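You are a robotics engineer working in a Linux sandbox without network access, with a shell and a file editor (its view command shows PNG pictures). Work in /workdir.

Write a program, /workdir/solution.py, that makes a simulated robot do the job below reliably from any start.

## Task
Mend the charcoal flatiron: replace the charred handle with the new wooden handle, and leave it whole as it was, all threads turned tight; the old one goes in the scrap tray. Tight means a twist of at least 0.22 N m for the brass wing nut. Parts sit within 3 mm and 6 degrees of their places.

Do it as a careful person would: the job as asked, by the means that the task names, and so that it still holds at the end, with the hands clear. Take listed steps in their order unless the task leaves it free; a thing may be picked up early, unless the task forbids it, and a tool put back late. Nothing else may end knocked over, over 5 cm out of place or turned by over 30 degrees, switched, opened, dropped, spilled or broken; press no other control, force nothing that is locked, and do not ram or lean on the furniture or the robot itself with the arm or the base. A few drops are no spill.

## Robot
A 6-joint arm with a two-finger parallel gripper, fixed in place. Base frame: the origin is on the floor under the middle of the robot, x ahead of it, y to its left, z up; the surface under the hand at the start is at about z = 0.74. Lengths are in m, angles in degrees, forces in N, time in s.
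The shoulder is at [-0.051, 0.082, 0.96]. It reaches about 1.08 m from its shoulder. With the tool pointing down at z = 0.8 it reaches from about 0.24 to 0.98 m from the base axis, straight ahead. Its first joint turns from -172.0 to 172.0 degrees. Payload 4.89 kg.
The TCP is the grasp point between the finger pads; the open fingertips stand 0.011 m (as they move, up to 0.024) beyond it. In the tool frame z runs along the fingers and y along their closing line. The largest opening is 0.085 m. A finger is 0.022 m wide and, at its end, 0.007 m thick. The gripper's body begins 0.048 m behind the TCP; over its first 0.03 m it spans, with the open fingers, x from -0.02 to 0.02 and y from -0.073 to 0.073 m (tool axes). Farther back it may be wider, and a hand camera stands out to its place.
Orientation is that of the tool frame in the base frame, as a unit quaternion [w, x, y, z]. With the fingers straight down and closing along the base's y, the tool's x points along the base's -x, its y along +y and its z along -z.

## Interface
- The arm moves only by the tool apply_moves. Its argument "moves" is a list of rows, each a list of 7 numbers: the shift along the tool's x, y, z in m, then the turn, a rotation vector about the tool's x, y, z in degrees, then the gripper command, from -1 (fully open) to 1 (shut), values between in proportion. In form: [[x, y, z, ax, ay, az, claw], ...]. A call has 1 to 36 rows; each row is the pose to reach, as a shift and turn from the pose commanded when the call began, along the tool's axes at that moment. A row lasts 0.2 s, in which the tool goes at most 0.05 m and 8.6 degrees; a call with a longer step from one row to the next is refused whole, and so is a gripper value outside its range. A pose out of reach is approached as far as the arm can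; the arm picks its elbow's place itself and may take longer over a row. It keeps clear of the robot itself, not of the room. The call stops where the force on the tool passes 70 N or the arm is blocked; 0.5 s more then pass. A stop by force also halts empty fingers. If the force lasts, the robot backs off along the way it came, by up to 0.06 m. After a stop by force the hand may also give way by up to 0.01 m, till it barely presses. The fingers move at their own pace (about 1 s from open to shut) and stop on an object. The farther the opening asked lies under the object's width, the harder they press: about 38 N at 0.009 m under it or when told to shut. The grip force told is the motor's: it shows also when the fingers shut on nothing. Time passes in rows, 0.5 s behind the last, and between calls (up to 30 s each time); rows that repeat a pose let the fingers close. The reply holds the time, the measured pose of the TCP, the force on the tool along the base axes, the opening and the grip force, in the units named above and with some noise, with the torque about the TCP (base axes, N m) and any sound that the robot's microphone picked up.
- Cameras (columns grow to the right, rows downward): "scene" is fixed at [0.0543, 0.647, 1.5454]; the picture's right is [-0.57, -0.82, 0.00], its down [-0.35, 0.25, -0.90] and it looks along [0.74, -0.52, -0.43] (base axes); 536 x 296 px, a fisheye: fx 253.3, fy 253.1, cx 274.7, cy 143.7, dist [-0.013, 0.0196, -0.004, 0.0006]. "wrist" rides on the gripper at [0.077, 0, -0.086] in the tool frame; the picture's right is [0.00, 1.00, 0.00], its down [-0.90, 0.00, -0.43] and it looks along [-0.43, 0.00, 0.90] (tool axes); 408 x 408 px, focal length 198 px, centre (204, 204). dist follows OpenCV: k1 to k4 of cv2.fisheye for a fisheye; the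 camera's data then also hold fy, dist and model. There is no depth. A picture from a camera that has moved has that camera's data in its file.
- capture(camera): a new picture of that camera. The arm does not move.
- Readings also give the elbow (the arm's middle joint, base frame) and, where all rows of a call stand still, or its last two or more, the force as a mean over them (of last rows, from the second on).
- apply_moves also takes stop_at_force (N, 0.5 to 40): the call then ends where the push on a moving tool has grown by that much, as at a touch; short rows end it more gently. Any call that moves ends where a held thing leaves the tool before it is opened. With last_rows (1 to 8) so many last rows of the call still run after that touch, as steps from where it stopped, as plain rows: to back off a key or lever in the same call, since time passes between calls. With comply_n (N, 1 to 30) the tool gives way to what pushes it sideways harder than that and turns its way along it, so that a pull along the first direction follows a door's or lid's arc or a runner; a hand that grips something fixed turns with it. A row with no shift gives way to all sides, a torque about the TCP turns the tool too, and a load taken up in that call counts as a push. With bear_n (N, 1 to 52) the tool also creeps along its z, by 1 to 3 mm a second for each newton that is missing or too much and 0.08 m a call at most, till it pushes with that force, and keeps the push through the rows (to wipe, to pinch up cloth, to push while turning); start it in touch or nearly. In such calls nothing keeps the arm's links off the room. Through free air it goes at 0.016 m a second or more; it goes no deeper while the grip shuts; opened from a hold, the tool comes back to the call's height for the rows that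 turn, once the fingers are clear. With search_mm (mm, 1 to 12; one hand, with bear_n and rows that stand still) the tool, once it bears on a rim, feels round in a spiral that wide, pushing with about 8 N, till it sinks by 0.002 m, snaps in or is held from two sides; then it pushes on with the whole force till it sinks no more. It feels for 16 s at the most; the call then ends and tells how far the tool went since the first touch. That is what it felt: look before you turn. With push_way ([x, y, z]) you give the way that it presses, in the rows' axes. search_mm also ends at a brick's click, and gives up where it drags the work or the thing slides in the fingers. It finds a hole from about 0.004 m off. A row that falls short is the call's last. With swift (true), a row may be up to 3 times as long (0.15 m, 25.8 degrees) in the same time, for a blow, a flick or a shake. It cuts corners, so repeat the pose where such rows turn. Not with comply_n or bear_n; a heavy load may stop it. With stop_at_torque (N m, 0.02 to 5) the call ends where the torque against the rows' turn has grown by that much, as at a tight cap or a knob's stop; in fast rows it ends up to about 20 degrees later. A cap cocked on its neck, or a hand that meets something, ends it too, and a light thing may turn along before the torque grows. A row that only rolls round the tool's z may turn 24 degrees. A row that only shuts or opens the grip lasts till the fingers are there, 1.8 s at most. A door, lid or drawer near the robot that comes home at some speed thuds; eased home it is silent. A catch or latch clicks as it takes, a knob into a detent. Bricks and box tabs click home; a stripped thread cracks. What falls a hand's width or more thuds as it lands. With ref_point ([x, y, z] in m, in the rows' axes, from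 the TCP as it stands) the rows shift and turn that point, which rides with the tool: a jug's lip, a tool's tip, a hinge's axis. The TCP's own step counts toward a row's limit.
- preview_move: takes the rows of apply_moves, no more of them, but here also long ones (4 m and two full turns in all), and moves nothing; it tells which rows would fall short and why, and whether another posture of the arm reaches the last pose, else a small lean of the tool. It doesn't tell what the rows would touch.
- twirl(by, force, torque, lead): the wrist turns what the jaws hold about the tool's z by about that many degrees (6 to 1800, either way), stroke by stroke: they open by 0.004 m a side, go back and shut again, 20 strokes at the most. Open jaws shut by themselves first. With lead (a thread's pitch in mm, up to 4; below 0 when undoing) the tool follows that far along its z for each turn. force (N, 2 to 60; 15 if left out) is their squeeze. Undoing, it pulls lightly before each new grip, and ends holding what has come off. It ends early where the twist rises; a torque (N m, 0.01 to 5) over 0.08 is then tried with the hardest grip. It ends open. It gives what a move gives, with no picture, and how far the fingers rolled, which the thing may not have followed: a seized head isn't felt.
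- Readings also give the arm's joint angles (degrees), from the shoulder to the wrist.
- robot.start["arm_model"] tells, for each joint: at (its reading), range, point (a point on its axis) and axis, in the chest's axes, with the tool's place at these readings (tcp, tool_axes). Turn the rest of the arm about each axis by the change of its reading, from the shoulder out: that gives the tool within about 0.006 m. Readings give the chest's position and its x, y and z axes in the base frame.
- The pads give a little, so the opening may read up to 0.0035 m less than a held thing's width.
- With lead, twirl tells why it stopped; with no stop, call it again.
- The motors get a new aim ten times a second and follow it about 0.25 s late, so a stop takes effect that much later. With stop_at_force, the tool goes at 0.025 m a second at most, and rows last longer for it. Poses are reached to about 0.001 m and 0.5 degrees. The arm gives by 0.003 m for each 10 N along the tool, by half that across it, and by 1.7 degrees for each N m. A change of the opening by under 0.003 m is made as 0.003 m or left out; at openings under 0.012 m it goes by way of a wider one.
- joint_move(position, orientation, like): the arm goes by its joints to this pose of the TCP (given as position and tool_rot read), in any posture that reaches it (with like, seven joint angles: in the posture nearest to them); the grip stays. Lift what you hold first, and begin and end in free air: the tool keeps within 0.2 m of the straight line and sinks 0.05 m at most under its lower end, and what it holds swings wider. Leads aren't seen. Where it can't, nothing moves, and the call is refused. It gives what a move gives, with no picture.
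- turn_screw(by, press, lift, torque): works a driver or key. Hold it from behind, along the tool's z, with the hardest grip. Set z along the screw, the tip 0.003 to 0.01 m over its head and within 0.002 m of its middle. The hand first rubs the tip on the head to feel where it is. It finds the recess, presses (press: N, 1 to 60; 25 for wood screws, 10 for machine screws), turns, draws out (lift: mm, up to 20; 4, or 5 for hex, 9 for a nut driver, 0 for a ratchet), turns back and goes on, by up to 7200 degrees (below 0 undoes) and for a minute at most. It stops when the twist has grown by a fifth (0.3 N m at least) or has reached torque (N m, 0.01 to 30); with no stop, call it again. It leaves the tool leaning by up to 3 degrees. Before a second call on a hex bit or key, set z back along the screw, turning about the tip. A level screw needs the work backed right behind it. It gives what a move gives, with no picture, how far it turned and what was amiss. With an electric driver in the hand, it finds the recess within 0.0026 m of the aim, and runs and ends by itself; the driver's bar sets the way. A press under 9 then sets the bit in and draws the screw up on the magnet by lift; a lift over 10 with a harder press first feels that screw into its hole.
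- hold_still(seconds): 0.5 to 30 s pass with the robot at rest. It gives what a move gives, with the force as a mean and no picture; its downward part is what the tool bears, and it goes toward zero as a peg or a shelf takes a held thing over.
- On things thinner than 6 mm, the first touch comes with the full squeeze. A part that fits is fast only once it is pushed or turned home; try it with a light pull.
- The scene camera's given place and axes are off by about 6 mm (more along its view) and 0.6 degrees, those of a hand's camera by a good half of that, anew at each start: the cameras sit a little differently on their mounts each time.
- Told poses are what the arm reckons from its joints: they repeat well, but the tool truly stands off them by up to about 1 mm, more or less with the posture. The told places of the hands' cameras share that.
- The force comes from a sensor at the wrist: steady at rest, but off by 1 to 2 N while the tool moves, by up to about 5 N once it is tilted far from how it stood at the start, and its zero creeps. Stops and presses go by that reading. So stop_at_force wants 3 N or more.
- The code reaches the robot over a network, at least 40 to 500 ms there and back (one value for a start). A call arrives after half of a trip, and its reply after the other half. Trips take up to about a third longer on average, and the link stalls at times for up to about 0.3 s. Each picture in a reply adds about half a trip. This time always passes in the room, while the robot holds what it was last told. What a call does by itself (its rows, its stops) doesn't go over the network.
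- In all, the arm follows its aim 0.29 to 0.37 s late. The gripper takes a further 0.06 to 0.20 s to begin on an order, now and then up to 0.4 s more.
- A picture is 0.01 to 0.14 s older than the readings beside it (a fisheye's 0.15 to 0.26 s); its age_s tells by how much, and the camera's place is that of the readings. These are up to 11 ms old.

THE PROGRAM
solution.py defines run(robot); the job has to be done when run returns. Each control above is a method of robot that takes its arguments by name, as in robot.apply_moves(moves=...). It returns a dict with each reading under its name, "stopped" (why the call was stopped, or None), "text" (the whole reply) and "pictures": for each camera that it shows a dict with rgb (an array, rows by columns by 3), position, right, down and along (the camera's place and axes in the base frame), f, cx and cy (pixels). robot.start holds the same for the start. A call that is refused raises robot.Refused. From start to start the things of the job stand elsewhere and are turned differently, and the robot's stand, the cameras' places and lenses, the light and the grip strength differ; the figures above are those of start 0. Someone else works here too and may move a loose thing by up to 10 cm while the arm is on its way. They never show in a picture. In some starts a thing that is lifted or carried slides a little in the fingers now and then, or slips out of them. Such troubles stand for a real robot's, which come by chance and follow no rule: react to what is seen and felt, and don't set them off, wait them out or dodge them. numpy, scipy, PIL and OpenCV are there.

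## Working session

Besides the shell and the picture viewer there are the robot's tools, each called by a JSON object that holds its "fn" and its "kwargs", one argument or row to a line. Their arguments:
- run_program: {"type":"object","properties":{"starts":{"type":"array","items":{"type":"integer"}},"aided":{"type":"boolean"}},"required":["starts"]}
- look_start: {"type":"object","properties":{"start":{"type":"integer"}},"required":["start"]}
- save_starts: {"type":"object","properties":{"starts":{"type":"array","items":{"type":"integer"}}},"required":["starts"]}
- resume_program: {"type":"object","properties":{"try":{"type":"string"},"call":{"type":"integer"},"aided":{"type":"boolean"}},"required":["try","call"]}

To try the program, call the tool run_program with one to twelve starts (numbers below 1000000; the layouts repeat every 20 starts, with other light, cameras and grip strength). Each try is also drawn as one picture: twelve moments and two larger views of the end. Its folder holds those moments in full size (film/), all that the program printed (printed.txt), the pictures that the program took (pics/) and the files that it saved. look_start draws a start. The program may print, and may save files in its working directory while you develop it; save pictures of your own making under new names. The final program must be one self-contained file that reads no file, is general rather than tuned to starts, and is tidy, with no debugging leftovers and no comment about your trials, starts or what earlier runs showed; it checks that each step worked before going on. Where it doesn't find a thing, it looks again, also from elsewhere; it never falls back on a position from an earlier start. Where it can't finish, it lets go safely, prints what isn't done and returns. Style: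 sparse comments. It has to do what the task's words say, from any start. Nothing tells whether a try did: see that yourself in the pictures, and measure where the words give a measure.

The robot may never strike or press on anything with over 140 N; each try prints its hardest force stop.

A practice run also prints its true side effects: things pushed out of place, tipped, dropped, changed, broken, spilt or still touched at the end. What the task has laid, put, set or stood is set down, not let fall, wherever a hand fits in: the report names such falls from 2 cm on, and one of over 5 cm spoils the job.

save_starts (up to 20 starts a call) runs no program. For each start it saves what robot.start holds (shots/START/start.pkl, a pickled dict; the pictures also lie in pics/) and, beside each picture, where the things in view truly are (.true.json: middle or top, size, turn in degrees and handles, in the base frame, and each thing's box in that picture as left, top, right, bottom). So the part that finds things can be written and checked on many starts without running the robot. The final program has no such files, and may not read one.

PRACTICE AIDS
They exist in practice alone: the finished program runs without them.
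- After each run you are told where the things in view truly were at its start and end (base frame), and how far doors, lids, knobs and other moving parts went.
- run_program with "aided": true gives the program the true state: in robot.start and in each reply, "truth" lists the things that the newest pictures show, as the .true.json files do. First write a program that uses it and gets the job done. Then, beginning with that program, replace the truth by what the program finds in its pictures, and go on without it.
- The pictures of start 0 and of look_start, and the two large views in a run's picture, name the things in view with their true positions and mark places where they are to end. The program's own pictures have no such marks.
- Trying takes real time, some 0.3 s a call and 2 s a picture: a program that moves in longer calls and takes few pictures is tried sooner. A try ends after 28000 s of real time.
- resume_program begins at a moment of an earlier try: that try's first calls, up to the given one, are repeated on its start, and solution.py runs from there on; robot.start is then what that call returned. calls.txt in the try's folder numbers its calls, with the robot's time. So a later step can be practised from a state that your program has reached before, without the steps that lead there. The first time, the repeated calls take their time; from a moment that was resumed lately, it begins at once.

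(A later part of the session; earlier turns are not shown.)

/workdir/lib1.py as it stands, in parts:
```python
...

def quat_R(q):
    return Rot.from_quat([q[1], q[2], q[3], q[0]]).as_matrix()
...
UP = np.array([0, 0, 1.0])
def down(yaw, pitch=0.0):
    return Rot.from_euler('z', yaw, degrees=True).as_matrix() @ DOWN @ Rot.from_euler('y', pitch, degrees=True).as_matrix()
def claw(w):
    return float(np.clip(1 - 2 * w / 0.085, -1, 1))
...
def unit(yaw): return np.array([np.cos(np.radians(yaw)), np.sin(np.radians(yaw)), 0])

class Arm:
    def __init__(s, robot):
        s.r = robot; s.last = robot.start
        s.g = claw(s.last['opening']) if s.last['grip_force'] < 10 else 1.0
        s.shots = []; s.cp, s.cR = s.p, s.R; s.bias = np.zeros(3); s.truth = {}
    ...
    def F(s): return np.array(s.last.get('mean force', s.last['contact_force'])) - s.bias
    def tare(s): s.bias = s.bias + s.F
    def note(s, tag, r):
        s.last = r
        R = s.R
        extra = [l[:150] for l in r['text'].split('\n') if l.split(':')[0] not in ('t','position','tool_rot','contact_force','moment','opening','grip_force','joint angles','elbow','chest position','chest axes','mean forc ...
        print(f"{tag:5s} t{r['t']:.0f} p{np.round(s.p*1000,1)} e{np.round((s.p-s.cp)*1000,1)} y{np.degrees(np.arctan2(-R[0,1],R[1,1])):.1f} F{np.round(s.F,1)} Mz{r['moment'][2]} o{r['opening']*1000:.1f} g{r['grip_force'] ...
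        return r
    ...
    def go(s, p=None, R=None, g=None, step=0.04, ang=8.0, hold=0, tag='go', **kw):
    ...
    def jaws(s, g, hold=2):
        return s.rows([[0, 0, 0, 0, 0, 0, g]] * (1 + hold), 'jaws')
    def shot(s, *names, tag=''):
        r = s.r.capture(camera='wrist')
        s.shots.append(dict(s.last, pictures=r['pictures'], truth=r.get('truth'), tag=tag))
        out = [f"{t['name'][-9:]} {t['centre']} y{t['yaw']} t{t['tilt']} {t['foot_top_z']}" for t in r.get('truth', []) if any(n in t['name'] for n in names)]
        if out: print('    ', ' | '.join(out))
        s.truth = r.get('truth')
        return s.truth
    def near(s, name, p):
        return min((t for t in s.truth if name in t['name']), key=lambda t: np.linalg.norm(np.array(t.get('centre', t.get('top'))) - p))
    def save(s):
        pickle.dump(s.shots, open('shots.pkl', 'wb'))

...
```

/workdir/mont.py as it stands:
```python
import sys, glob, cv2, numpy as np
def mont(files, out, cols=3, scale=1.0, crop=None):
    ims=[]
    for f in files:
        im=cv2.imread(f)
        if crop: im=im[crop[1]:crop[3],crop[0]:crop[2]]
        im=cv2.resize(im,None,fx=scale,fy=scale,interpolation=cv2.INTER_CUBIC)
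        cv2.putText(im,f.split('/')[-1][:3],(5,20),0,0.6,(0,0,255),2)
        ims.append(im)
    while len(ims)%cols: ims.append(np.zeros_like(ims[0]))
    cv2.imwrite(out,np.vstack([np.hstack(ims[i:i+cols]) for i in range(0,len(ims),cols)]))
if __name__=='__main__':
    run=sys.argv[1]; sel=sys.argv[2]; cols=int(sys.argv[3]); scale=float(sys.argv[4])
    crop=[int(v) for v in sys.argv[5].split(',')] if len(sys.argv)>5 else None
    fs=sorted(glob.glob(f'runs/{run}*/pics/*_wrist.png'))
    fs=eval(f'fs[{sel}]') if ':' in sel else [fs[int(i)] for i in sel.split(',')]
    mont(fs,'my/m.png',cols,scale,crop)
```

{"fn": "run_program", "kwargs": {
  "starts": [0,6,7],
  "aided": true
}}

```text
start 0: the program ran to its end; ended at 249 s after 75 calls; force stops 0; side effects: none; picture: runs/009_start0/film.png
truly, at the start (base frame, m): new wooden handle middle [0.13, 0.685, 0.762], turned 159.0 degrees; brass wing nut middle [0.358, 0.655, 0.897], turned 0.0 degrees; brass wing nut middle [0.494, 0.655, 0.897], turned 0.0 degrees; charred handle middle [0.426, 0.655, 0.882], turned 0.0 degrees; scrap top [0.655, 0.65, 0.756], turned 0.0 degrees; charcoal flatiron middle [0.413, 0.655, 0.823], turned 0.0 degrees
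truly, at the end (base frame, m): new wooden handle middle [0.13, 0.685, 0.762], turned 159.0 degrees; brass wing nut middle [0.376, 0.556, 0.761], turned -180.0 degrees; brass wing nut middle [0.477, 0.556, 0.761], turned -180.0 degrees; charred handle middle [0.426, 0.655, 0.882], turned 0.0 degrees; scrap top [0.655, 0.65, 0.756], turned 0.0 degrees; charcoal flatiron middle [0.413, 0.655, 0.823], turned 0.0 degrees; teal work board middle [0.42, 0.645, 0.746], turned 0.0 degrees; scrap tray middle [0.655, 0.65, 0.764], turned 0.0 degrees
 -0.  -1.5] y90.0 F[-0.2 -0.8 -5.6] Mz0.0 o35.7 g31
st7   t188 p[494.  654.5 922.1] e[ 0.1 -0.1 -1.2] y89.8 F[-0.   0.1 -3.5] Mz-0.02 o35.7 g38
st8   t195 p[494.  654.6 922.6] e[ 0.1 -0.  -1.2] y89.8 F[ 0.3 -0.5 -2.8] Mz-0.02 o35.7 g30
st9   t202 p[493.9 654.8 922.8] e[-0.   0.2 -1.6] y89.8 F[ 0.2 -0.2 -3.1] Mz-0.02 o35.7 g37
st10  t209 p[493.7 654.9 923.5] e[-0.2  0.3 -1.5] y89.8 F[ 0.1 -0.6 -3.4] Mz-0.02 o35.7 g30
st11  t216 p[493.9 654.9 924.2] e[-0.   0.4 -1.3] y89.8 F[-0.  -0.4 -3.5] Mz-0.01 o35.7 g30
st12  t224 p[493.7 654.9 925.8] e[-0.2  0.4 -0.2] y89.9 F[ 0.4  0.5 -0.2] Mz-0.02 o35.7 g37
pull  t225 p[493.6 654.8 927.4] e[-0.3  0.3 -0.1] y89.8 F[ 0.1  0.2 -0.1] Mz-0.01 o35.7 g37
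pull  t227 p[493.6 654.9 929. ] e[-0.3  0.4 -0. ] y89.8 F[ 0.3 -0.  -0.2] Mz-0.02 o35.7 g37
pull  t229 p[493.6 654.8 929.8] e[-0.3  0.3 -0.7] y89.8 F[ 0.1  0.  -0.2] Mz-0.02 o35.7 g37
      wing nut [0.376, 0.556, 0.761] y-180.0 t0 [0.752, 0.771] |  wing nut [0.494, 0.655, 0.909] y-180.0 t0 [0.9, 0.919]
go    t230 p[493.7 654.7 950.5] e[-0.2  0.2 -0. ] y89.8 F[ 0.1  0.5 -0.7] Mz-0.03 o35.7 g37
      wing nut [0.376, 0.556, 0.761] y-180.0 t0 [0.752, 0.771] |  wing nut [0.494, 0.655, 0.93] y-180.0 t0 [0.92, 0.939]
go    t232 p[475.6 555.3 949.6] e[-0.4  0.3 -0.4] y89.8 F[ 0.4  0.3 -0.6] Mz-0.02 o35.7 g37
go    t234 p[476.4 555.3 789.3] e[ 0.4  0.3 -0.7] y89.8 F[-0.1 -0.5  0.4] Mz0.01 o35.7 g37
      wing nut [0.376, 0.556, 0.761] y-180.0 t0 [0.752, 0.771] |  wing nut [0.477, 0.556, 0.769] y-180.0 t0 [0.759, 0.778]
go    t236 p[476.4 555.4 782. ] e[ 0.3  0.4 -0. ] y89.8 F[0.3 0.2 0.4] Mz0.0 o35.7 g37 stopped in row 6: the force on the tool changed by as much as was asked; the commanded pose now lies on the row's line, as far along as the tool got
jaws  t238 p[476.4 555.4 782. ] e[ 0.3  0.4 -0. ] y89.8 F[0.3 0.1 0.4] Mz0.0 o50.4 g0
      wing nut [0.376, 0.556, 0.761] y-180.0 t0 [0.752, 0.771] |  wing nut [0.477, 0.556, 0.761] y-180.0 t0 [0.752, 0.771]
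go    t240 p[476.3 555.2 829.9] e[ 0.3  0.2 -0.1] y89.8 F[-0.2 -0.2 -0.4] Mz-0.01 o50.4 g0
go    t242 p[476.2 555.2 959.9] e[ 0.2  0.2 -0.1] y89.8 F[ 0.1  0.1 -0.3] Mz-0.03 o50.4 g0
go    t244 p[426.  654.6 950.6] e[-0.  -0.4  0.6] y90.3 F[ 0.2 -0.3  0.1] Mz-0.02 o50.4 g0
     en handle [0.13, 0.685, 0.762] y159.0 t0 [0.752, 0.773] | ed handle [0.426, 0.655, 0.882] y0.0 t0 [0.872, 0.893] |  flatiron [0.413, 0.655, 0.823] y0.0 t0 [0.752, 0.895]
go    t248 p[426.2 655.1 950.5] e[0.2 0.1 0.5] y0.3 F[ 0.4 -0.2 -0.4] Mz-0.02 o50.4 g0

start 6: the program ran to its end; ended at 248 s after 75 calls; force stops 0; side effects: none; picture: runs/009_start6/film.png
truly, at the start (base frame, m): new wooden handle middle [0.688, 0.116, 0.762], turned 36.0 degrees; brass wing nut middle [0.645, 0.308, 0.897], turned 90.0 degrees; brass wing nut middle [0.645, 0.444, 0.897], turned 90.0 degrees; charred handle middle [0.645, 0.376, 0.882], turned 90.0 degrees; scrap top [0.65, 0.605, 0.756], turned 90.0 degrees
truly, at the end (base frame, m): new wooden handle middle [0.688, 0.116, 0.762], turned 36.0 degrees; brass wing nut middle [0.545, 0.327, 0.761], turned 90.0 degrees; brass wing nut middle [0.545, 0.426, 0.761], turned 92.0 degrees; charred handle middle [0.645, 0.376, 0.882], turned 90.0 degrees; scrap top [0.65, 0.605, 0.756], turned 90.0 degrees; charcoal flatiron middle [0.645, 0.363, 0.823], turned 90.0 degrees; teal work board middle [0.655, 0.37, 0.746], turned 90.0 degrees; scrap tray middle [0.65, 0.605, 0.764], turned 90.0 degrees
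.7] e[ 0.7  0.1 -1.5] y179.7 F[-0.5 -0.8 -3.6] Mz0.03 o35.6 g30
st8   t189 p[645.2 443.6 921.5] e[ 0.6 -0.1 -1.2] y-180.0 F[-0.5 -0.5 -3.5] Mz0.01 o35.6 g36
st9   t196 p[645.  443.6 922. ] e[ 0.4 -0.  -1.2] y179.9 F[-1.1  0.1 -3.4] Mz0.01 o35.6 g30
st10  t204 p[645.3 443.5 922.4] e[ 0.8 -0.1 -1.3] y180.0 F[-0.7 -0.4 -3.3] Mz0.02 o35.6 g37
st11  t210 p[645.5 443.6 922.7] e[ 1.  -0.  -1.5] y-179.7 F[ 2.3  0.5 -4.3] Mz-0.03 o35.6 g30
st12  t217 p[645.1 443.7 924.2] e[ 0.4  0.  -0.4] y179.8 F[-0.2 -0.2 -0.9] Mz0.0 o35.6 g37
pull  t219 p[645.  443.4 926.3] e[ 0.3 -0.3  0.2] y179.8 F[-0.4 -0.5 -1.2] Mz0.01 o35.6 g36
pull  t221 p[645.  443.3 927. ] e[ 0.3 -0.4 -0.6] y179.8 F[-0.4 -0.4 -1.1] Mz0.01 o35.6 g37
pull  t222 p[645.  443.2 929.2] e[ 0.3 -0.5  0.1] y179.8 F[-0.3 -0.2 -1.4] Mz0.0 o35.6 g36
      wing nut [0.545, 0.327, 0.761] y90.0 t0 [0.752, 0.771] |  wing nut [0.645, 0.444, 0.91] y-88.0 t0 [0.9, 0.919]
go    t224 p[645.2 443.6 949.1] e[ 0.5 -0.1 -0. ] y179.8 F[-0.6 -0.3 -1. ] Mz0.0 o35.6 g36
      wing nut [0.545, 0.327, 0.761] y90.0 t0 [0.752, 0.771] |  wing nut [0.645, 0.444, 0.93] y-88.0 t0 [0.92, 0.939]
go    t228 p[595.2 434.3 949.4] e[ 0.4 -0.5 -0.2] y90.0 F[-0.2 -0.5 -0.6] Mz0.0 o35.6 g36
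go    t231 p[545.4 425.7 949.4] e[ 0.4 -0.3 -0.6] y0.2 F[-0.1 -0.6 -1. ] Mz0.0 o35.6 g36
go    t233 p[544.6 425.9 789.8] e[-0.4 -0.1 -0.2] y-0.2 F[-0.3 -0.3 -0.4] Mz0.01 o35.6 g36
      wing nut [0.545, 0.327, 0.761] y90.0 t0 [0.752, 0.771] |  wing nut [0.544, 0.426, 0.771] y92.0 t0 [0.761, 0.78]
go    t235 p[544.7 425.9 780.7] e[-0.2 -0.1 -0. ] y-0.2 F[-0.1 -0.5 -0.2] Mz0.01 o35.6 g37 stopped in row 7: the force on the tool changed by as much as was asked; the commanded pose now lies on the row's line, as far along as the tool got
jaws  t237 p[545.8 425.8 780.8] e[ 0.9 -0.2  0.1] y-0.2 F[-0.2 -0.8 -0.1] Mz0.0 o50.4 g0
      wing nut [0.545, 0.327, 0.761] y90.0 t0 [0.752, 0.771] |  wing nut [0.545, 0.426, 0.761] y92.0 t0 [0.752, 0.771]
go    t239 p[545.3 425.9 830.5] e[ 0.3 -0.1  0.5] y-0.2 F[-0.5 -0.6 -0.9] Mz0.01 o50.4 g0
go    t241 p[545.3 425.9 960.8] e[ 0.3 -0.1  0.8] y-0.2 F[-0.8 -0.6 -0.9] Mz-0.01 o50.4 g0
go    t243 p[644.6 376.7 949.6] e[-0.4  0.7 -0.4] y-0.2 F[-0.8 -0.3 -0.8] Mz0.0 o50.4 g0
     en handle [0.688, 0.116, 0.762] y36.0 t0 [0.752, 0.773] | ed handle [0.645, 0.376, 0.882] y90.0 t0 [0.872, 0.893] |  flatiron [0.645, 0.363, 0.823] y90.0 t0 [0.752, 0.895]
go    t248 p[645.8 375.9 949.7] e[ 0.8 -0.1 -0.3] y90.2 F[-0.7 -0.4 -0.1] Mz0.02 o50.4 g0

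start 7: the program ran to its end; ended at 242 s after 75 calls; force stops 0; side effects: none; picture: runs/009_start7/film.png
truly, at the start (base frame, m): new wooden handle middle [0.297, 0.609, 0.762], turned 76.0 degrees; brass wing nut middle [0.408, 0.705, 0.897], turned 0.0 degrees; brass wing nut middle [0.544, 0.705, 0.897], turned 0.0 degrees; charred handle middle [0.476, 0.705, 0.882], turned 0.0 degrees; scrap top [0.705, 0.7, 0.756], turned 0.0 degrees
truly, at the end (base frame, m): new wooden handle middle [0.297, 0.609, 0.762], turned 76.0 degrees; brass wing nut middle [0.425, 0.605, 0.761], turned 180.0 degrees; brass wing nut middle [0.526, 0.604, 0.761], turned 180.0 degrees; charred handle middle [0.476, 0.705, 0.882], turned 0.0 degrees; scrap top [0.705, 0.7, 0.756], turned 0.0 degrees; charcoal flatiron middle [0.463, 0.705, 0.823], turned 0.0 degrees; teal work board middle [0.47, 0.695, 0.746], turned 0.0 degrees; scrap tray middle [0.705, 0.7, 0.764], turned 0.0 degrees
4.8 920.7] e[-0.1 -0.2 -1.8] y90.1 F[-0.1 -1.2 -3.6] Mz0.01 o35.7 g30
st7   t184 p[544.  705.1 921.6] e[ 0.1  0.2 -1.4] y90.1 F[-0.9 -1.4 -3.2] Mz-0.01 o35.7 g36
st8   t191 p[543.9 705.1 921.9] e[ 0.   0.3 -1.6] y90.2 F[-0.7 -0.8 -3.3] Mz0.01 o35.7 g30
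st9   t198 p[544.  705.4 922.3] e[ 0.2  0.6 -1.8] y90.3 F[ 1.9  2.2 -4. ] Mz-0.03 o35.7 g36
st10  t204 p[544.  704.9 923. ] e[ 0.  -0.  -1.5] y90.1 F[-0.2 -0.9 -3.2] Mz0.01 o35.7 g29
st11  t212 p[544.1 705.1 923.3] e[ 0.2  0.2 -1.8] y90.0 F[-1.1 -1.1 -3.4] Mz0.01 o35.7 g37
st12  t219 p[544.  705.1 924.8] e[ 0.1  0.3 -0.8] y90.0 F[-0.  -0.3 -0.5] Mz-0.01 o35.7 g30
pull  t220 p[544.  705.1 926.5] e[ 0.1  0.3 -0.6] y90.0 F[ 0.  -0.1 -0.5] Mz-0.01 o35.7 g30
pull  t222 p[544.2 705.3 927.9] e[ 0.3  0.5 -0.7] y90.0 F[-0.2 -0.2 -0.6] Mz0.01 o35.7 g30
pull  t224 p[543.9 704.9 929.6] e[ 0.   0.1 -0.5] y90.0 F[-0.2 -0.2 -0.7] Mz0.0 o35.7 g30
      wing nut [0.425, 0.605, 0.761] y180.0 t0 [0.752, 0.771] |  wing nut [0.544, 0.705, 0.909] y180.0 t0 [0.9, 0.919]
go    t225 p[543.9 704.8 949.7] e[ 0.   0.  -0.4] y90.0 F[-0.2 -0.7 -0.6] Mz0.0 o35.7 g30
      wing nut [0.425, 0.605, 0.761] y180.0 t0 [0.752, 0.771] |  wing nut [0.544, 0.704, 0.929] y180.0 t0 [0.92, 0.939]
go    t227 p[526.3 604.9 949.7] e[ 0.3 -0.1 -0.3] y90.0 F[-0.4 -0.1 -0.4] Mz-0.01 o35.7 g30
go    t228 p[525.9 604.8 789.6] e[-0.1 -0.2 -0.4] y90.0 F[-0.4 -0.2 -0.4] Mz0.01 o35.7 g30
      wing nut [0.425, 0.605, 0.761] y180.0 t0 [0.752, 0.771] |  wing nut [0.526, 0.604, 0.769] y180.0 t0 [0.76, 0.779]
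go    t231 p[526.3 605.1 781.9] e[0.3 0.1 0. ] y90.0 F[-0.2 -0.2  0.1] Mz0.0 o35.7 g29 stopped in row 6: the force on the tool changed by as much as was asked; the commanded pose now lies on the row's line, as far along as the tool got
jaws  t232 p[526.3 605.1 781.9] e[0.3 0.1 0. ] y90.0 F[-0.1 -0.3  0.1] Mz0.0 o50.5 g0
      wing nut [0.425, 0.605, 0.761] y180.0 t0 [0.752, 0.771] |  wing nut [0.526, 0.604, 0.761] y180.0 t0 [0.752, 0.771]
go    t234 p[526.2 604.8 830.5] e[ 0.2 -0.2  0.5] y90.0 F[-0.  -0.5 -0.4] Mz0.0 o50.5 g0
go    t235 p[525.8 604.7 959.7] e[-0.2 -0.3 -0.3] y90.0 F[-0.1 -0.1 -0.4] Mz-0.02 o50.5 g0
go    t238 p[476.8 704.7 950.2] e[ 0.8 -0.3  0.2] y90.0 F[-0.1 -0.3  0. ] Mz0.0 o50.5 g0
     en handle [0.297, 0.609, 0.762] y76.0 t0 [0.752, 0.773] | ed handle [0.476, 0.705, 0.882] y0.0 t0 [0.872, 0.893] |  flatiron [0.463, 0.705, 0.823] y0.0 t0 [0.752, 0.895]
go    t242 p[475.4 704.6 950.2] e[-0.6 -0.4  0.2] y0.5 F[-0.4 -0.2 -0.1] Mz0.01 o50.5 g0
```

```bash
cd /workdir; cat runs/009_start0/printed.txt | cut -c1-200 | head -50; python3 mont.py 009_start0 1: 6 1.2 84,110,324,330
```

```text
go    t1 p[ 261.3  495.4 1030.1] e[-0.1  0.1  0.1] y-0.1 F[-0.1 -0.1  0.8] Mz0.01 o85.2 g0
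go    t5 p[ 425.1  655.1 1029.8] e[-0.9  0.1 -0.2] y90.1 F[-0.2 -0.8  0.4] Mz0.0 o85.2 g0
go    t8 p[391.3 655.4 995.6] e[-0.6  0.4  0.6] y0.2 F[ 0.4 -0.5  0.7] Mz0.01 o48.3 g0
go    t12 p[358.5 655.7 960.2] e[0.5 0.7 0.2] y-90.0 F[ 0.6 -0.4  0.5] Mz0.01 o48.3 g0
go    t14 p[358.1 655.  918. ] e[0.1 0.  0.5] y-89.8 F[-0.1 -0.5  0.4] Mz0.02 o48.3 g0
      wing nut [0.358, 0.655, 0.897] y0.0 t0 [0.888, 0.907] |  wing nut [0.494, 0.655, 0.897] y0.0 t0 [0.888, 0.907]
jaws  t16 p[358.  655.  918.2] e[-0.   0.   0.6] y-89.8 F[-0.5 -0.2  0.4] Mz0.0 o35.7 g32
st0   t20 p[358.1 654.1 918.5] e[ 0.1 -0.9 -1.1] y90.0 F[-0.2 -4.6 -2.4] Mz-0.03 o35.7 g31
st1   t27 p[357.8 654.6 919.4] e[-0.2 -0.  -0.9] y90.0 F[-0.1 -0.5 -3.3] Mz-0.02 o35.7 g37
st2   t34 p[357.8 654.5 919.8] e[-0.2 -0.1 -1. ] y90.0 F[ 0.1 -0.4 -3.3] Mz0.0 o35.7 g31
st3   t40 p[357.9 654.7 920. ] e[-0.1  0.2 -1.4] y89.8 F[-0.4  0.  -4.5] Mz-0.01 o35.7 g38
st4   t48 p[358.  654.6 920.7] e[ 0.1  0.1 -1. ] y90.0 F[-0.2  0.  -2.8] Mz-0.02 o35.7 g31
st5   t55 p[358.  654.5 921.1] e[ 0.1 -0.  -1.2] y90.0 F[ 0.  -0.1 -3.2] Mz-0.01 o35.7 g37
st6   t62 p[357.9 655.1 921.9] e[-0.   0.6 -1. ] y89.8 F[-0.4 -0.1 -2.9] Mz-0.02 o35.7 g30
st7   t70 p[357.9 654.1 922.5] e[ 0.  -0.4 -1. ] y90.2 F[-0.6 -2.2 -2.6] Mz0.0 o35.7 g38
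st8   t76 p[358.  655.1 922.9] e[ 0.2  0.7 -1.2] y90.2 F[-0.2 -0.2 -3. ] Mz-0.01 o35.7 g30
st9   t84 p[358.  654.6 923.4] e[ 0.2  0.3 -1.3] y90.0 F[ 0.4 -0.2 -3. ] Mz-0.03 o35.7 g30
st10  t90 p[357.9 655.1 924.4] e[ 0.   0.8 -0.9] y90.0 F[-1.   0.1 -2.7] Mz-0.02 o35.7 g31
st11  t97 p[357.9 654.6 924.8] e[ 0.1  0.3 -1.1] y89.8 F[-0.1 -0.4 -3.2] Mz-0.01 o35.7 g38
st12  t104 p[357.7 654.7 926.1] e[-0.1  0.4 -0.3] y90.1 F[-0.3 -0.1 -0.2] Mz-0.01 o35.7 g31
pull  t106 p[357.9 654.6 927.6] e[ 0.1  0.3 -0.3] y90.0 F[-0.2 -0.2 -0.4] Mz-0.01 o35.7 g30
pull  t108 p[358.  654.8 929.2] e[ 0.2  0.5 -0.2] y90.0 F[-0.4 -0.2 -0.6] Mz-0.02 o35.7 g30
pull  t109 p[357.8 654.9 931. ] e[0.  0.6 0.1] y90.0 F[-0.2  0.2 -0.6] Mz-0.02 o35.7 g30
      wing nut [0.358, 0.655, 0.91] y-180.0 t0 [0.9, 0.919] |  wing nut [0.494, 0.655, 0.897] y0.0 t0 [0.888, 0.907]
go    t111 p[357.8 654.7 950.9] e[ 0.   0.4 -0. ] y90.0 F[ 0.2 -0.1 -0.8] Mz-0.02 o35.7 g30
      wing nut [0.358, 0.655, 0.929] y-180.0 t0 [0.92, 0.939] |  wing nut [0.494, 0.655, 0.897] y0.0 t0 [0.888, 0.907]
go    t113 p[375.8 555.  949.4] e[-0.2  0.  -0.6] y90.0 F[-0.1  0.4 -0.2] Mz0.0 o35.7 g30
go    t115 p[376.1 555.3 789.5] e[ 0.1  0.3 -0.5] y90.0 F[-0.3 -0.3  0.4] Mz0.01 o35.7 g30
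      wing nut [0.376, 0.556, 0.768] y-180.0 t0 [0.759, 0.778] |  wing nut [0.494, 0.655, 0.897] y0.0 t0 [0.888, 0.907]
go    t117 p[376.2 555.3 782.8] e[ 0.2  0.3 -0. ] y90.0 F[0.2 0.4 0.4] Mz0.0 o35.7 g30 stopped in row 6: the force on the tool changed by as much as was asked; the commanded pose now lies on the row's
jaws  t119 p[376.2 555.3 782.8] e[ 0.2  0.3 -0. ] y90.0 F[0.  0.1 0.4] Mz0.0 o50.4 g0
      wing nut [0.376, 0.555, 0.761] y-180.0 t0 [0.752, 0.771] |  wing nut [0.494, 0.655, 0.897] y0.0 t0 [0.888, 0.907]
go    t121 p[376.2 555.3 829.6] e[ 0.2  0.3 -0.4] y90.0 F[-0.3  0.1 -0.1] Mz-0.02 o50.4 g0
go    t122 p[376.1 555.  960.6] e[0.1 0.  0.6] y90.0 F[-0.3 -0.6 -0.5] Mz-0.02 o50.4 g0
go    t126 p[434.8 605.2 959.8] e[-0.2  0.2 -0.3] y-0.1 F[-0.5 -0.1  0.1] Mz-0.02 o47.7 g0
go    t129 p[493.5 655.  960.2] e[-0.5  0.   0.2] y-90.1 F[-0.1 -0.4  0. ] Mz0.0 o47.7 g0
go    t132 p[493.9 655.1 918. ] e[-0.1  0.1  0.5] y-90.0 F[-0.1  0.1 -0.1] Mz-0.01 o47.7 g0
      wing nut [0.376, 0.555, 0.761] y-180.0 t0 [0.752, 0.771] |  wing nut [0.494, 0.655, 0.897] y0.0 t0 [0.888, 0.907]
jaws  t134 p[493.9 655.1 918.2] e[-0.1  0.1  0.6] y-90.0 F[-0.1 -0.   1.6] Mz0.02 o35.7 g38
st0   t138 p[493.8 654.5 918.5] e[-0.2 -0.5 -1.1] y90.2 F[-1.8 -3.1 -2.1] Mz-0.03 o35.7 g37
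st1   t145 p[493.9 654.6 919.3] e[ 0.1 -0.2 -1. ] y90.1 F[ 0.3 -0.3 -2.8] Mz-0.02 o35.7 g30
st2   t152 p[493.9 654.5 919.6] e[ 0.1 -0.2 -1.3] y90.0 F[ 0.4 -0.2 -3. ] Mz0.0 o35.7 g37
st3   t159 p[493.9 655.  920.1] e[ 0.   0.3 -1.4] y90.1 F[-0.3 -0.3 -3.2] Mz0.01 o35.7 g30
st4   t166 p[493.8 654.8 920.8] e[-0.1  0.1 -1.3] y90.0 F[ 0.3  0.2 -3.2] Mz-0.01 o35.7 g30
st5   t174 p[493.8 654.9 921.3] e[-0.1  0.2 -1.3] y89.8 F[ 0.4 -0.3 -3.3] Mz-0.03 o35.7 g37
st6   t181 p[494.  654.7 921.6] e[ 0.1 -0.  -1.5] y90.0 F[-0.2 -0.8 -5.6] Mz0.0 o35.7 g31
st7   t188 p[494.  654.5 922.1] e[ 0.1 -0.1 -1.2] y89.8 F[-0.   0.1 -3.5] Mz-0.02 o35.7 g38
st8   t195 p[494.  654.6 922.6] e[ 0.1 -0.  -1.2] y89.8 F[ 0.3 -0.5 -2.8] Mz-0.02 o35.7 g30
st9   t202 p[493.9 654.8 922.8] e[-0.   0.2 -1.6] y89.8 F[ 0.2 -0.2 -3.1] Mz-0.02 o35.7 g37
st10  t209 p[493.7 654.9 923.5] e[-0.2  0.3 -1.5] y89.8 F[ 0.1 -0.6 -3.4] Mz-0.02 o35.7 g30
```

View /workdir/my/m.png

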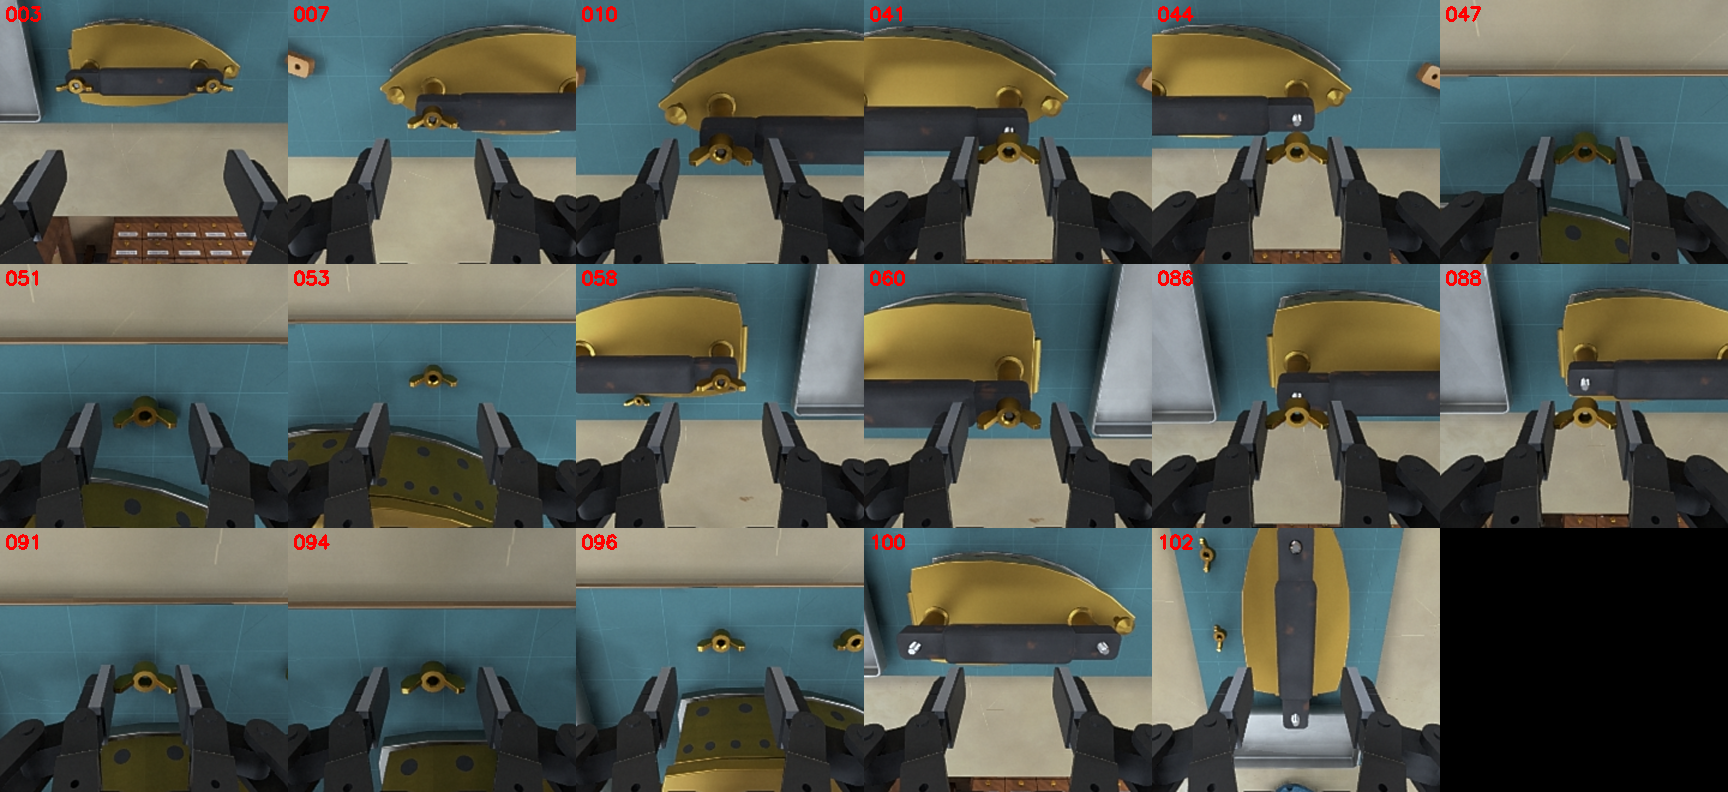

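```bash
cd /workdir; python3 - <<'EOF'
s=open('lib1.py').read()
s=s.replace("def quat_R(q):","_log = open('log.txt', 'w')\ndef log(*a): print(*a, file=_log, flush=True)\ndef quat_R(q):",1)
s=s.replace("        print(f\"{tag:5s}","        log(f\"{tag:5s}").replace("if out: print(","if out: log(").replace("l[:150]","l.replace('the force on the tool changed by as much as was asked; the commanded pose now lies on the row\\'s line, as far along as the tool got','force')[:170]")
s=s.replace("s.last = robot.start\n","s.last = robot.start if 'position' in robot.start else robot.hold_still(seconds=0.5)\n")
open('lib1.py','w').write(s)
EOF
cat lib1.py > solution.py; cat >> solution.py <<'EOF'

def run(robot):
    a = Arm(robot); a.shot()
    h = a.near('charred', 0); hc = np.array(h['centre']); u = unit(h['yaw']); v = unit(h['yaw'] + 90)
    tray = np.array(a.near('scrap', 0).get('top', [0.655, 0.65, 0.756]))
    a.go([*hc[:2], 0.94], down(0), g=claw(0.05))
    a.go([*hc[:2], 0.8985], step=0.02, hold=3); a.tare()
    a.jaws(claw(0.018)); a.shot('charred')
    a.go([*hc[:2], 0.93], step=0.004, hold=3, tag='lift'); a.shot('charred', 'iron')
    a.go([*hc[:2], 0.96])
    a.go([0.635, 0.635, 0.93], down(90)); a.shot('charred')
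    a.go([0.635, 0.635, 0.795], hold=2)
    a.go([0.635, 0.635, 0.77], step=0.002, stop_at_force=3)
    a.jaws(claw(0.045)); a.shot('charred')
    a.go([0.635, 0.635, 0.93]); a.shot('charred')
    a.go([*hc[:2], 0.96], down(90)); a.shot('iron')
    a.go([*hc[:2], 0.93], down(0)); a.shot('iron')
    a.go([0.13, 0.685, 0.96], down(-21)); a.shot('new')
    a.go([0.13, 0.685, 0.82], down(-21), g=claw(0.05)); a.shot('new')
    a.go([0.13, 0.685, 0.778], step=0.02, hold=2); a.shot('new')
    a.jaws(claw(0.018)); a.shot('new')
    a.go([0.13, 0.685, 0.94], hold=3); a.shot('new')
    a.go([*hc[:2], 0.94], down(0)); a.shot('new')
    a.go([*hc[:2], 0.925], hold=3); a.shot('new'); a.tare()
    a.go([*hc[:2], 0.89], step=0.002, stop_at_force=6, tag='ins'); a.shot('new', 'iron')
    a.jaws(claw(0.05)); a.shot('new')
    a.go([*hc[:2], 0.95], down(0))
    a.go([*hc[:2], 0.95], down(90)); a.shot('new')
    a.go([0.376, 0.556, 0.95], down(90))
    a.go([0.376, 0.556, 0.81], g=claw(0.05)); a.shot('nut')
    a.go([0.376, 0.556, 0.778], step=0.02, hold=2)
    a.jaws(S); a.shot('nut')
    a.go([0.376, 0.556, 0.94]); a.shot('nut')
    a.go([0.358, 0.655, 0.94])
    a.go([0.358, 0.655, 0.927], hold=3); a.shot('nut'); a.tare()
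    a.go([0.358, 0.655, 0.915], step=0.001, stop_at_force=4, tag='touch'); a.shot('nut')
    a.save()
EOF
```

```text
(no output)
```

{"fn": "resume_program", "kwargs": {
  "try": "runs/009_start0",
  "call": 75,
  "aided": true
}}

```text
start 0: the program ran to its end; ended at 321 s after 54 calls; force stops 0; side effects: ci nut is still touched; picture: runs/010_start0/film.png
truly, at the start (base frame, m): new wooden handle middle [0.13, 0.685, 0.762], turned 159.0 degrees; brass wing nut middle [0.358, 0.655, 0.897], turned 0.0 degrees; brass wing nut middle [0.494, 0.655, 0.897], turned 0.0 degrees; charred handle middle [0.426, 0.655, 0.882], turned 0.0 degrees; scrap top [0.655, 0.65, 0.756], turned 0.0 degrees; charcoal flatiron middle [0.413, 0.655, 0.823], turned 0.0 degrees
truly, at the end (base frame, m): new wooden handle middle [0.113, 0.646, 0.762], turned 166.0 degrees; brass wing nut middle [0.358, 0.655, 0.903], turned -180.0 degrees; brass wing nut middle [0.477, 0.556, 0.761], turned -180.0 degrees; charred handle middle [0.635, 0.635, 0.766], turned 90.0 degrees; charcoal flatiron middle [0.413, 0.655, 0.823], turned 0.0 degrees; teal work board middle [0.42, 0.645, 0.746], turned 0.0 degrees; scrap tray middle [0.655, 0.65, 0.764], turned 0.0 degrees
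```

```bash
cd /workdir; ls runs; cat runs/010*/log.txt | cut -c1-200 ; python3 mont.py 010 1: 7 0.9 64,40,344,350
```

```text
002_start1
003_start0
004_start0
005_start0
006_start0
007_start0
008_start0
008_start1
008_start6
008_start7
009_start0
009_start6
009_start7
010_start0
go    t250 p[426.1 655.  939.9] e[ 0.1  0.  -0.1] y-0.2 F[0.4 0.1 1.1] Mz0.01 o50.4 g0
go    t252 p[425.8 654.8 898. ] e[-0.2 -0.2 -0.5] y-0.2 F[-0.2 -0.2  0.7] Mz0.0 o50.4 g0
jaws  t254 p[425.8 654.8 898.1] e[-0.1 -0.1 -0.3] y-0.2 F[-0.1 -0.1  0.2] Mz0.0 o27.9 g32
     ed handle [0.426, 0.655, 0.882] y0.0 t0 [0.872, 0.893]
lift  t258 p[425.6 654.7 929.5] e[-0.4 -0.3 -0.5] y-0.2 F[ 0.3 -0.2 -1.1] Mz-0.02 o27.9 g32
     ed handle [0.426, 0.655, 0.914] y0.0 t0 [0.903, 0.924] |  flatiron [0.413, 0.655, 0.823] y0.0 t0 [0.752, 0.895]
go    t259 p[425.8 654.8 959.5] e[-0.2 -0.2 -0.5] y-0.2 F[-0.3  0.2 -1.8] Mz-0.02 o27.9 g32
go    t262 p[635.2 633.7 929.4] e[ 0.2 -1.3 -0.6] y89.9 F[-0.4 -0.3 -0.9] Mz-0.01 o27.9 g32
     ed handle [0.636, 0.635, 0.913] y90.0 t1 [0.902, 0.924]
go    t265 p[635.2 634.9 794.1] e[ 0.2 -0.1 -0.9] y89.8 F[ 0.5 -0.1 -0.1] Mz0.0 o27.9 g32
go    t267 p[635.  634.9 782.1] e[-0.  -0.1 -0. ] y89.8 F[ 0.2 -0.5  0.4] Mz0.01 o27.9 g32 stopped in row 9: force
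jaws  t269 p[635.  634.9 782.1] e[-0.  -0.1 -0. ] y89.8 F[ 0.3 -0.1  0. ] Mz0.0 o44.7 g0
     ed handle [0.635, 0.635, 0.766] y90.0 t0 [0.756, 0.777]
go    t271 p[634.9 634.4 930.3] e[-0.1 -0.6  0.3] y89.8 F[-0.  -0.  -0.3] Mz-0.02 o44.7 g0
     ed handle [0.635, 0.635, 0.766] y90.0 t0 [0.756, 0.777]
go    t274 p[425.7 655.3 960.5] e[-0.3  0.3  0.5] y89.8 F[ 0.7 -0.4 -0.3] Mz0.0 o44.7 g0
      flatiron [0.413, 0.655, 0.823] y0.0 t0 [0.752, 0.895]
go    t277 p[426.1 655.4 930.2] e[0.1 0.4 0.2] y-0.3 F[0.2 0.4 0.6] Mz0.0 o44.7 g0
      flatiron [0.413, 0.655, 0.823] y0.0 t0 [0.752, 0.895]
go    t280 p[129.3 685.  960.4] e[-0.7  0.   0.4] y-20.9 F[0.7 0.2 0. ] Mz-0.01 o44.7 g0
     en handle [0.13, 0.685, 0.762] y159.0 t0 [0.752, 0.773]
go    t282 p[130.  685.4 820.4] e[0.  0.4 0.4] y-21.1 F[ 0.3 -0.3  0.4] Mz0.0 o50.1 g0
     en handle [0.13, 0.685, 0.762] y159.0 t0 [0.752, 0.773]
go    t284 p[130.1 685.  778.6] e[0.1 0.  0.6] y-21.1 F[-0.1  0.2  0. ] Mz0.02 o50.1 g0
     en handle [0.13, 0.685, 0.762] y159.0 t0 [0.752, 0.773]
jaws  t286 p[130.1 685.  778.8] e[0.1 0.  0.7] y-21.1 F[-0.1  0.1  0.4] Mz0.01 o27.9 g34
     en handle [0.13, 0.685, 0.762] y159.0 t0 [0.752, 0.773]
go    t288 p[129.6 684.2 927.8] e[0. 0. 0.] y-21.1 F[ 0.3  0.1 -0.9] Mz-0.03 o18.0 g0 stopped in row 5: the held thing left the tool; the commanded pose is now the measured one
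     en handle [0.113, 0.646, 0.762] y166.0 t180 [0.752, 0.773]
go    t291 p[426.1 654.7 940. ] e[ 0.1 -0.3  0. ] y-0.0 F[ 0.3 -0.3 -1.2] Mz0.0 o18.0 g0
     en handle [0.113, 0.646, 0.762] y166.0 t180 [0.752, 0.773]
go    t293 p[426.  655.  924.8] e[ 0.   0.  -0.2] y-0.0 F[ 0.1  0.3 -0.1] Mz0.0 o18.0 g0
     en handle [0.113, 0.646, 0.762] y166.0 t180 [0.752, 0.773]
ins   t298 p[425.9 655.1 890.9] e[-0.1  0.1  0.9] y-0.0 F[ 0.2 -0.6  0.4] Mz0.0 o18.0 g0
     en handle [0.113, 0.646, 0.762] y166.0 t180 [0.752, 0.773] |  flatiron [0.413, 0.655, 0.823] y0.0 t0 [0.752, 0.895]
jaws  t300 p[425.9 655.1 890.9] e[-0.1  0.1  0.7] y-0.0 F[ 0.  -0.5  0.3] Mz0.0 o50.1 g0
     en handle [0.113, 0.646, 0.762] y166.0 t180 [0.752, 0.773]
go    t302 p[425.8 655.1 949.7] e[-0.2  0.1 -0.3] y-0.1 F[-0.3 -0.6 -0.8] Mz-0.03 o50.1 g0
go    t305 p[425.5 655.1 949.9] e[-0.5  0.1 -0.1] y90.0 F[ 0.5 -0.2 -0.3] Mz-0.02 o50.1 g0
     en handle [0.113, 0.646, 0.762] y166.0 t180 [0.752, 0.773]
go    t307 p[376.4 555.9 950.4] e[ 0.4 -0.1  0.4] y89.9 F[-0.5  0.1 -0. ] Mz-0.02 o50.1 g0
go    t309 p[376.4 556.1 809.9] e[ 0.4  0.1 -0.1] y89.9 F[-0.3  0.1 -0. ] Mz0.01 o50.1 g0
      wing nut [0.376, 0.556, 0.761] y-180.0 t0 [0.752, 0.771] |  wing nut [0.477, 0.556, 0.761] y-180.0 t0 [0.752, 0.771]
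go    t311 p[376.1 555.5 778.1] e[ 0.1 -0.5  0.1] y89.9 F[ 0.  -0.7 -0.5] Mz0.01 o50.1 g0
jaws  t313 p[376.1 555.6 778.3] e[ 0.1 -0.3  0.3] y89.9 F[ 0.  -0.7 -0.1] Mz0.01 o35.7 g32
      wing nut [0.376, 0.556, 0.761] y-180.0 t0 [0.752, 0.771] |  wing nut [0.477, 0.556, 0.761] y-180.0 t0 [0.752, 0.771]
go    t315 p[375.8 555.4 939.8] e[-0.2 -0.6 -0.2] y89.9 F[ 0.2  0.  -1.1] Mz-0.02 o35.7 g32
      wing nut [0.376, 0.556, 0.923] y-180.0 t0 [0.913, 0.932] |  wing nut [0.477, 0.556, 0.761] y-180.0 t0 [0.752, 0.771]
go    t317 p[357.2 655.3 939.7] e[-0.8  0.3 -0.3] y89.9 F[ 0.2 -0.8 -0.6] Mz-0.02 o35.7 g32
go    t318 p[357.4 655.2 926.8] e[-0.6  0.2 -0.2] y89.9 F[ 0.1 -0.3 -0. ] Mz0.01 o35.7 g32
      wing nut [0.358, 0.655, 0.91] y-180.0 t0 [0.9, 0.919] |  wing nut [0.477, 0.556, 0.761] y-180.0 t0 [0.752, 0.771]
touch t321 p[358.  655.  920.5] e[0. 0. 0.] y89.9 F[-0.  -0.5 -0.1] Mz0.01 o35.7 g33 stopped in row 9: force
      wing nut [0.358, 0.655, 0.903] y-180.0 t0 [0.894, 0.913] |  wing nut [0.477, 0.556, 0.761] y-180.0 t0 [0.752, 0.771]
```

View /workdir/my/m.png

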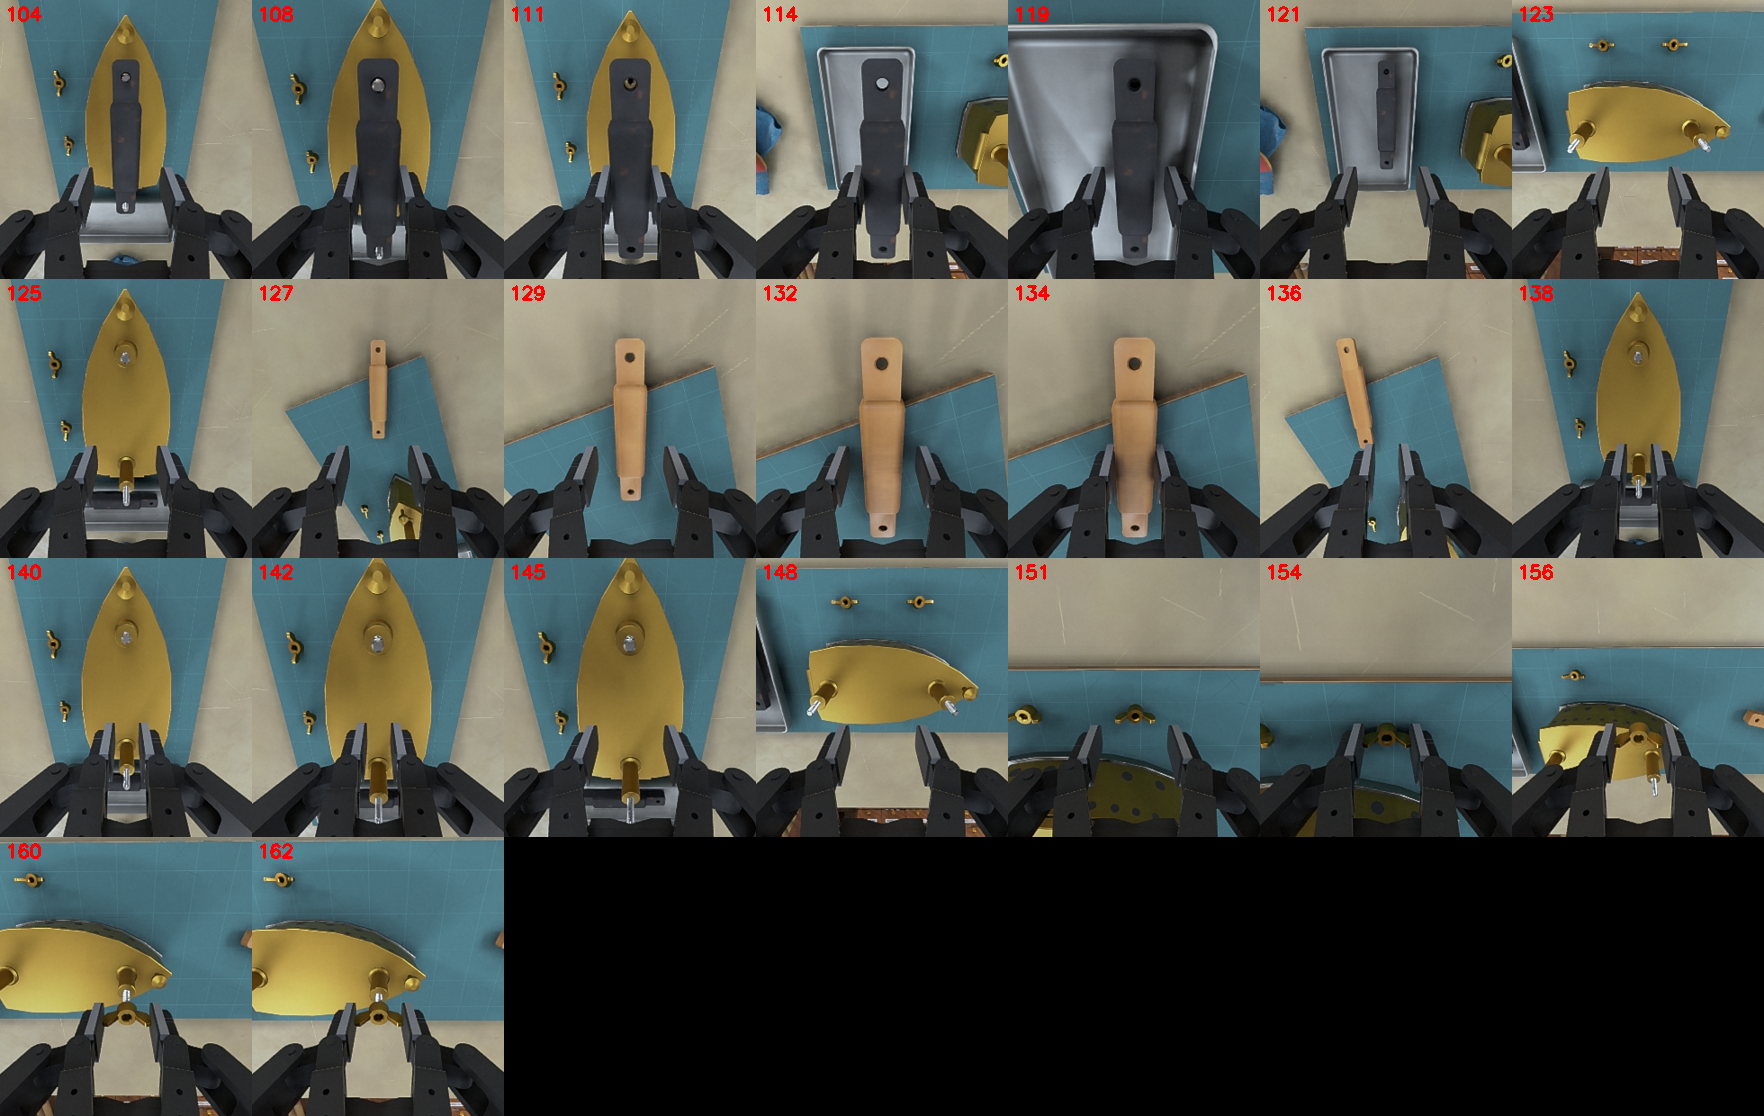

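```bash
cd /workdir; cat lib1.py > solution.py; cat >> solution.py <<'EOF'

def run(robot):
    a = Arm(robot)
    a.go([0.376, 0.556, 0.95], down(-90 + 180))
    a.go([0.376, 0.556, 0.80], g=claw(0.05))
    a.go([0.376, 0.556, 0.778], step=0.02, hold=2)
    a.jaws(S)
    a.go([0.376, 0.556, 0.94])
    a.go([0.3588, 0.6555, 0.94], down(130))
    a.go([0.3588, 0.6555, 0.926], hold=3); a.tare()
    a.go([0.3588, 0.6555, 0.915], step=0.001, stop_at_force=4, tag='touch'); a.shot('nut')
    a.go(a.cp - 0.0015 * UP, hold=3, tag='press')
    for k in range(4):
        a.rows([[0, 0, 0, 0, 0, 22.5 * i, S] for i in (1, 2, 2, 2)], 'q')
    a.shot('nut')
    a.go(a.cp + 0.003 * UP, hold=3, tag='pull')
    a.go(a.cp - 0.002 * UP, hold=3, tag='back')
    for k in range(14):
        x, y = (a.cR.T @ (np.array([*a.F[:2], 0]) * 0.00008))[:2]
        z = np.clip(0.0005 - a.F[2] * 0.00015, -0.001, 0.001)
        rows = [[0, 0, 0, 0, 0, 0, O], [x, y, z, 0, 0, 0, O]]
        rows += [[x, y, z, 0, 0, -22.5 * i, O] for i in range(1, 9)]
        rows += [[x, y, z, 0, 0, -180, O]] * 1 + [[x, y, z, 0, 0, -180, S]]
        if k < 9:
            rows += [[x, y, z, 0, 0, -180 + 22.5 * i, S] for i in range(1, 9)] + [[x, y, z, 0, 0, 0, S]] * 2
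            a.rows(rows, f'st{k}')
            continue
        a.rows(rows, 'back'); a.shot('nut')
        r = a.rows([[0, 0, 0, 0, 0, 7.5 * i, S] for i in range(1, 25)], 'slow', stop_at_torque=0.12)
        if r['stopped']: break
    a.shot('nut', 'iron')
    for k in range(16):
        a.rows([[0, 0, 0, 0, 0, 3, S]] * 3, 'bit')
        if k % 4 == 3: a.shot('nut', 'iron')
    a.jaws(O); a.shot('nut', 'iron')
    a.save()
EOF
```

```text
(no output)
```

{"fn": "resume_program", "kwargs": {
  "try": "runs/009_start0",
  "call": 75,
  "aided": true
}}

```text
start 0: the program ran to its end; ended at 395 s after 58 calls; force stops 0; side effects: none; picture: runs/011_start0/film.png
truly, at the start (base frame, m): new wooden handle middle [0.13, 0.685, 0.762], turned 159.0 degrees; brass wing nut middle [0.358, 0.655, 0.897], turned 0.0 degrees; brass wing nut middle [0.494, 0.655, 0.897], turned 0.0 degrees; charred handle middle [0.426, 0.655, 0.882], turned 0.0 degrees; scrap top [0.655, 0.65, 0.756], turned 0.0 degrees; charcoal flatiron middle [0.413, 0.655, 0.823], turned 0.0 degrees
truly, at the end (base frame, m): new wooden handle middle [0.13, 0.685, 0.762], turned 159.0 degrees; brass wing nut middle [0.358, 0.656, 0.897], turned -160.0 degrees; brass wing nut middle [0.477, 0.556, 0.761], turned -180.0 degrees; charred handle middle [0.426, 0.655, 0.882], turned 0.0 degrees; scrap top [0.655, 0.65, 0.756], turned 0.0 degrees; charcoal flatiron middle [0.413, 0.656, 0.823], turned 0.0 degrees; teal work board middle [0.42, 0.645, 0.746], turned 0.0 degrees; scrap tray middle [0.655, 0.65, 0.764], turned 0.0 degrees
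```

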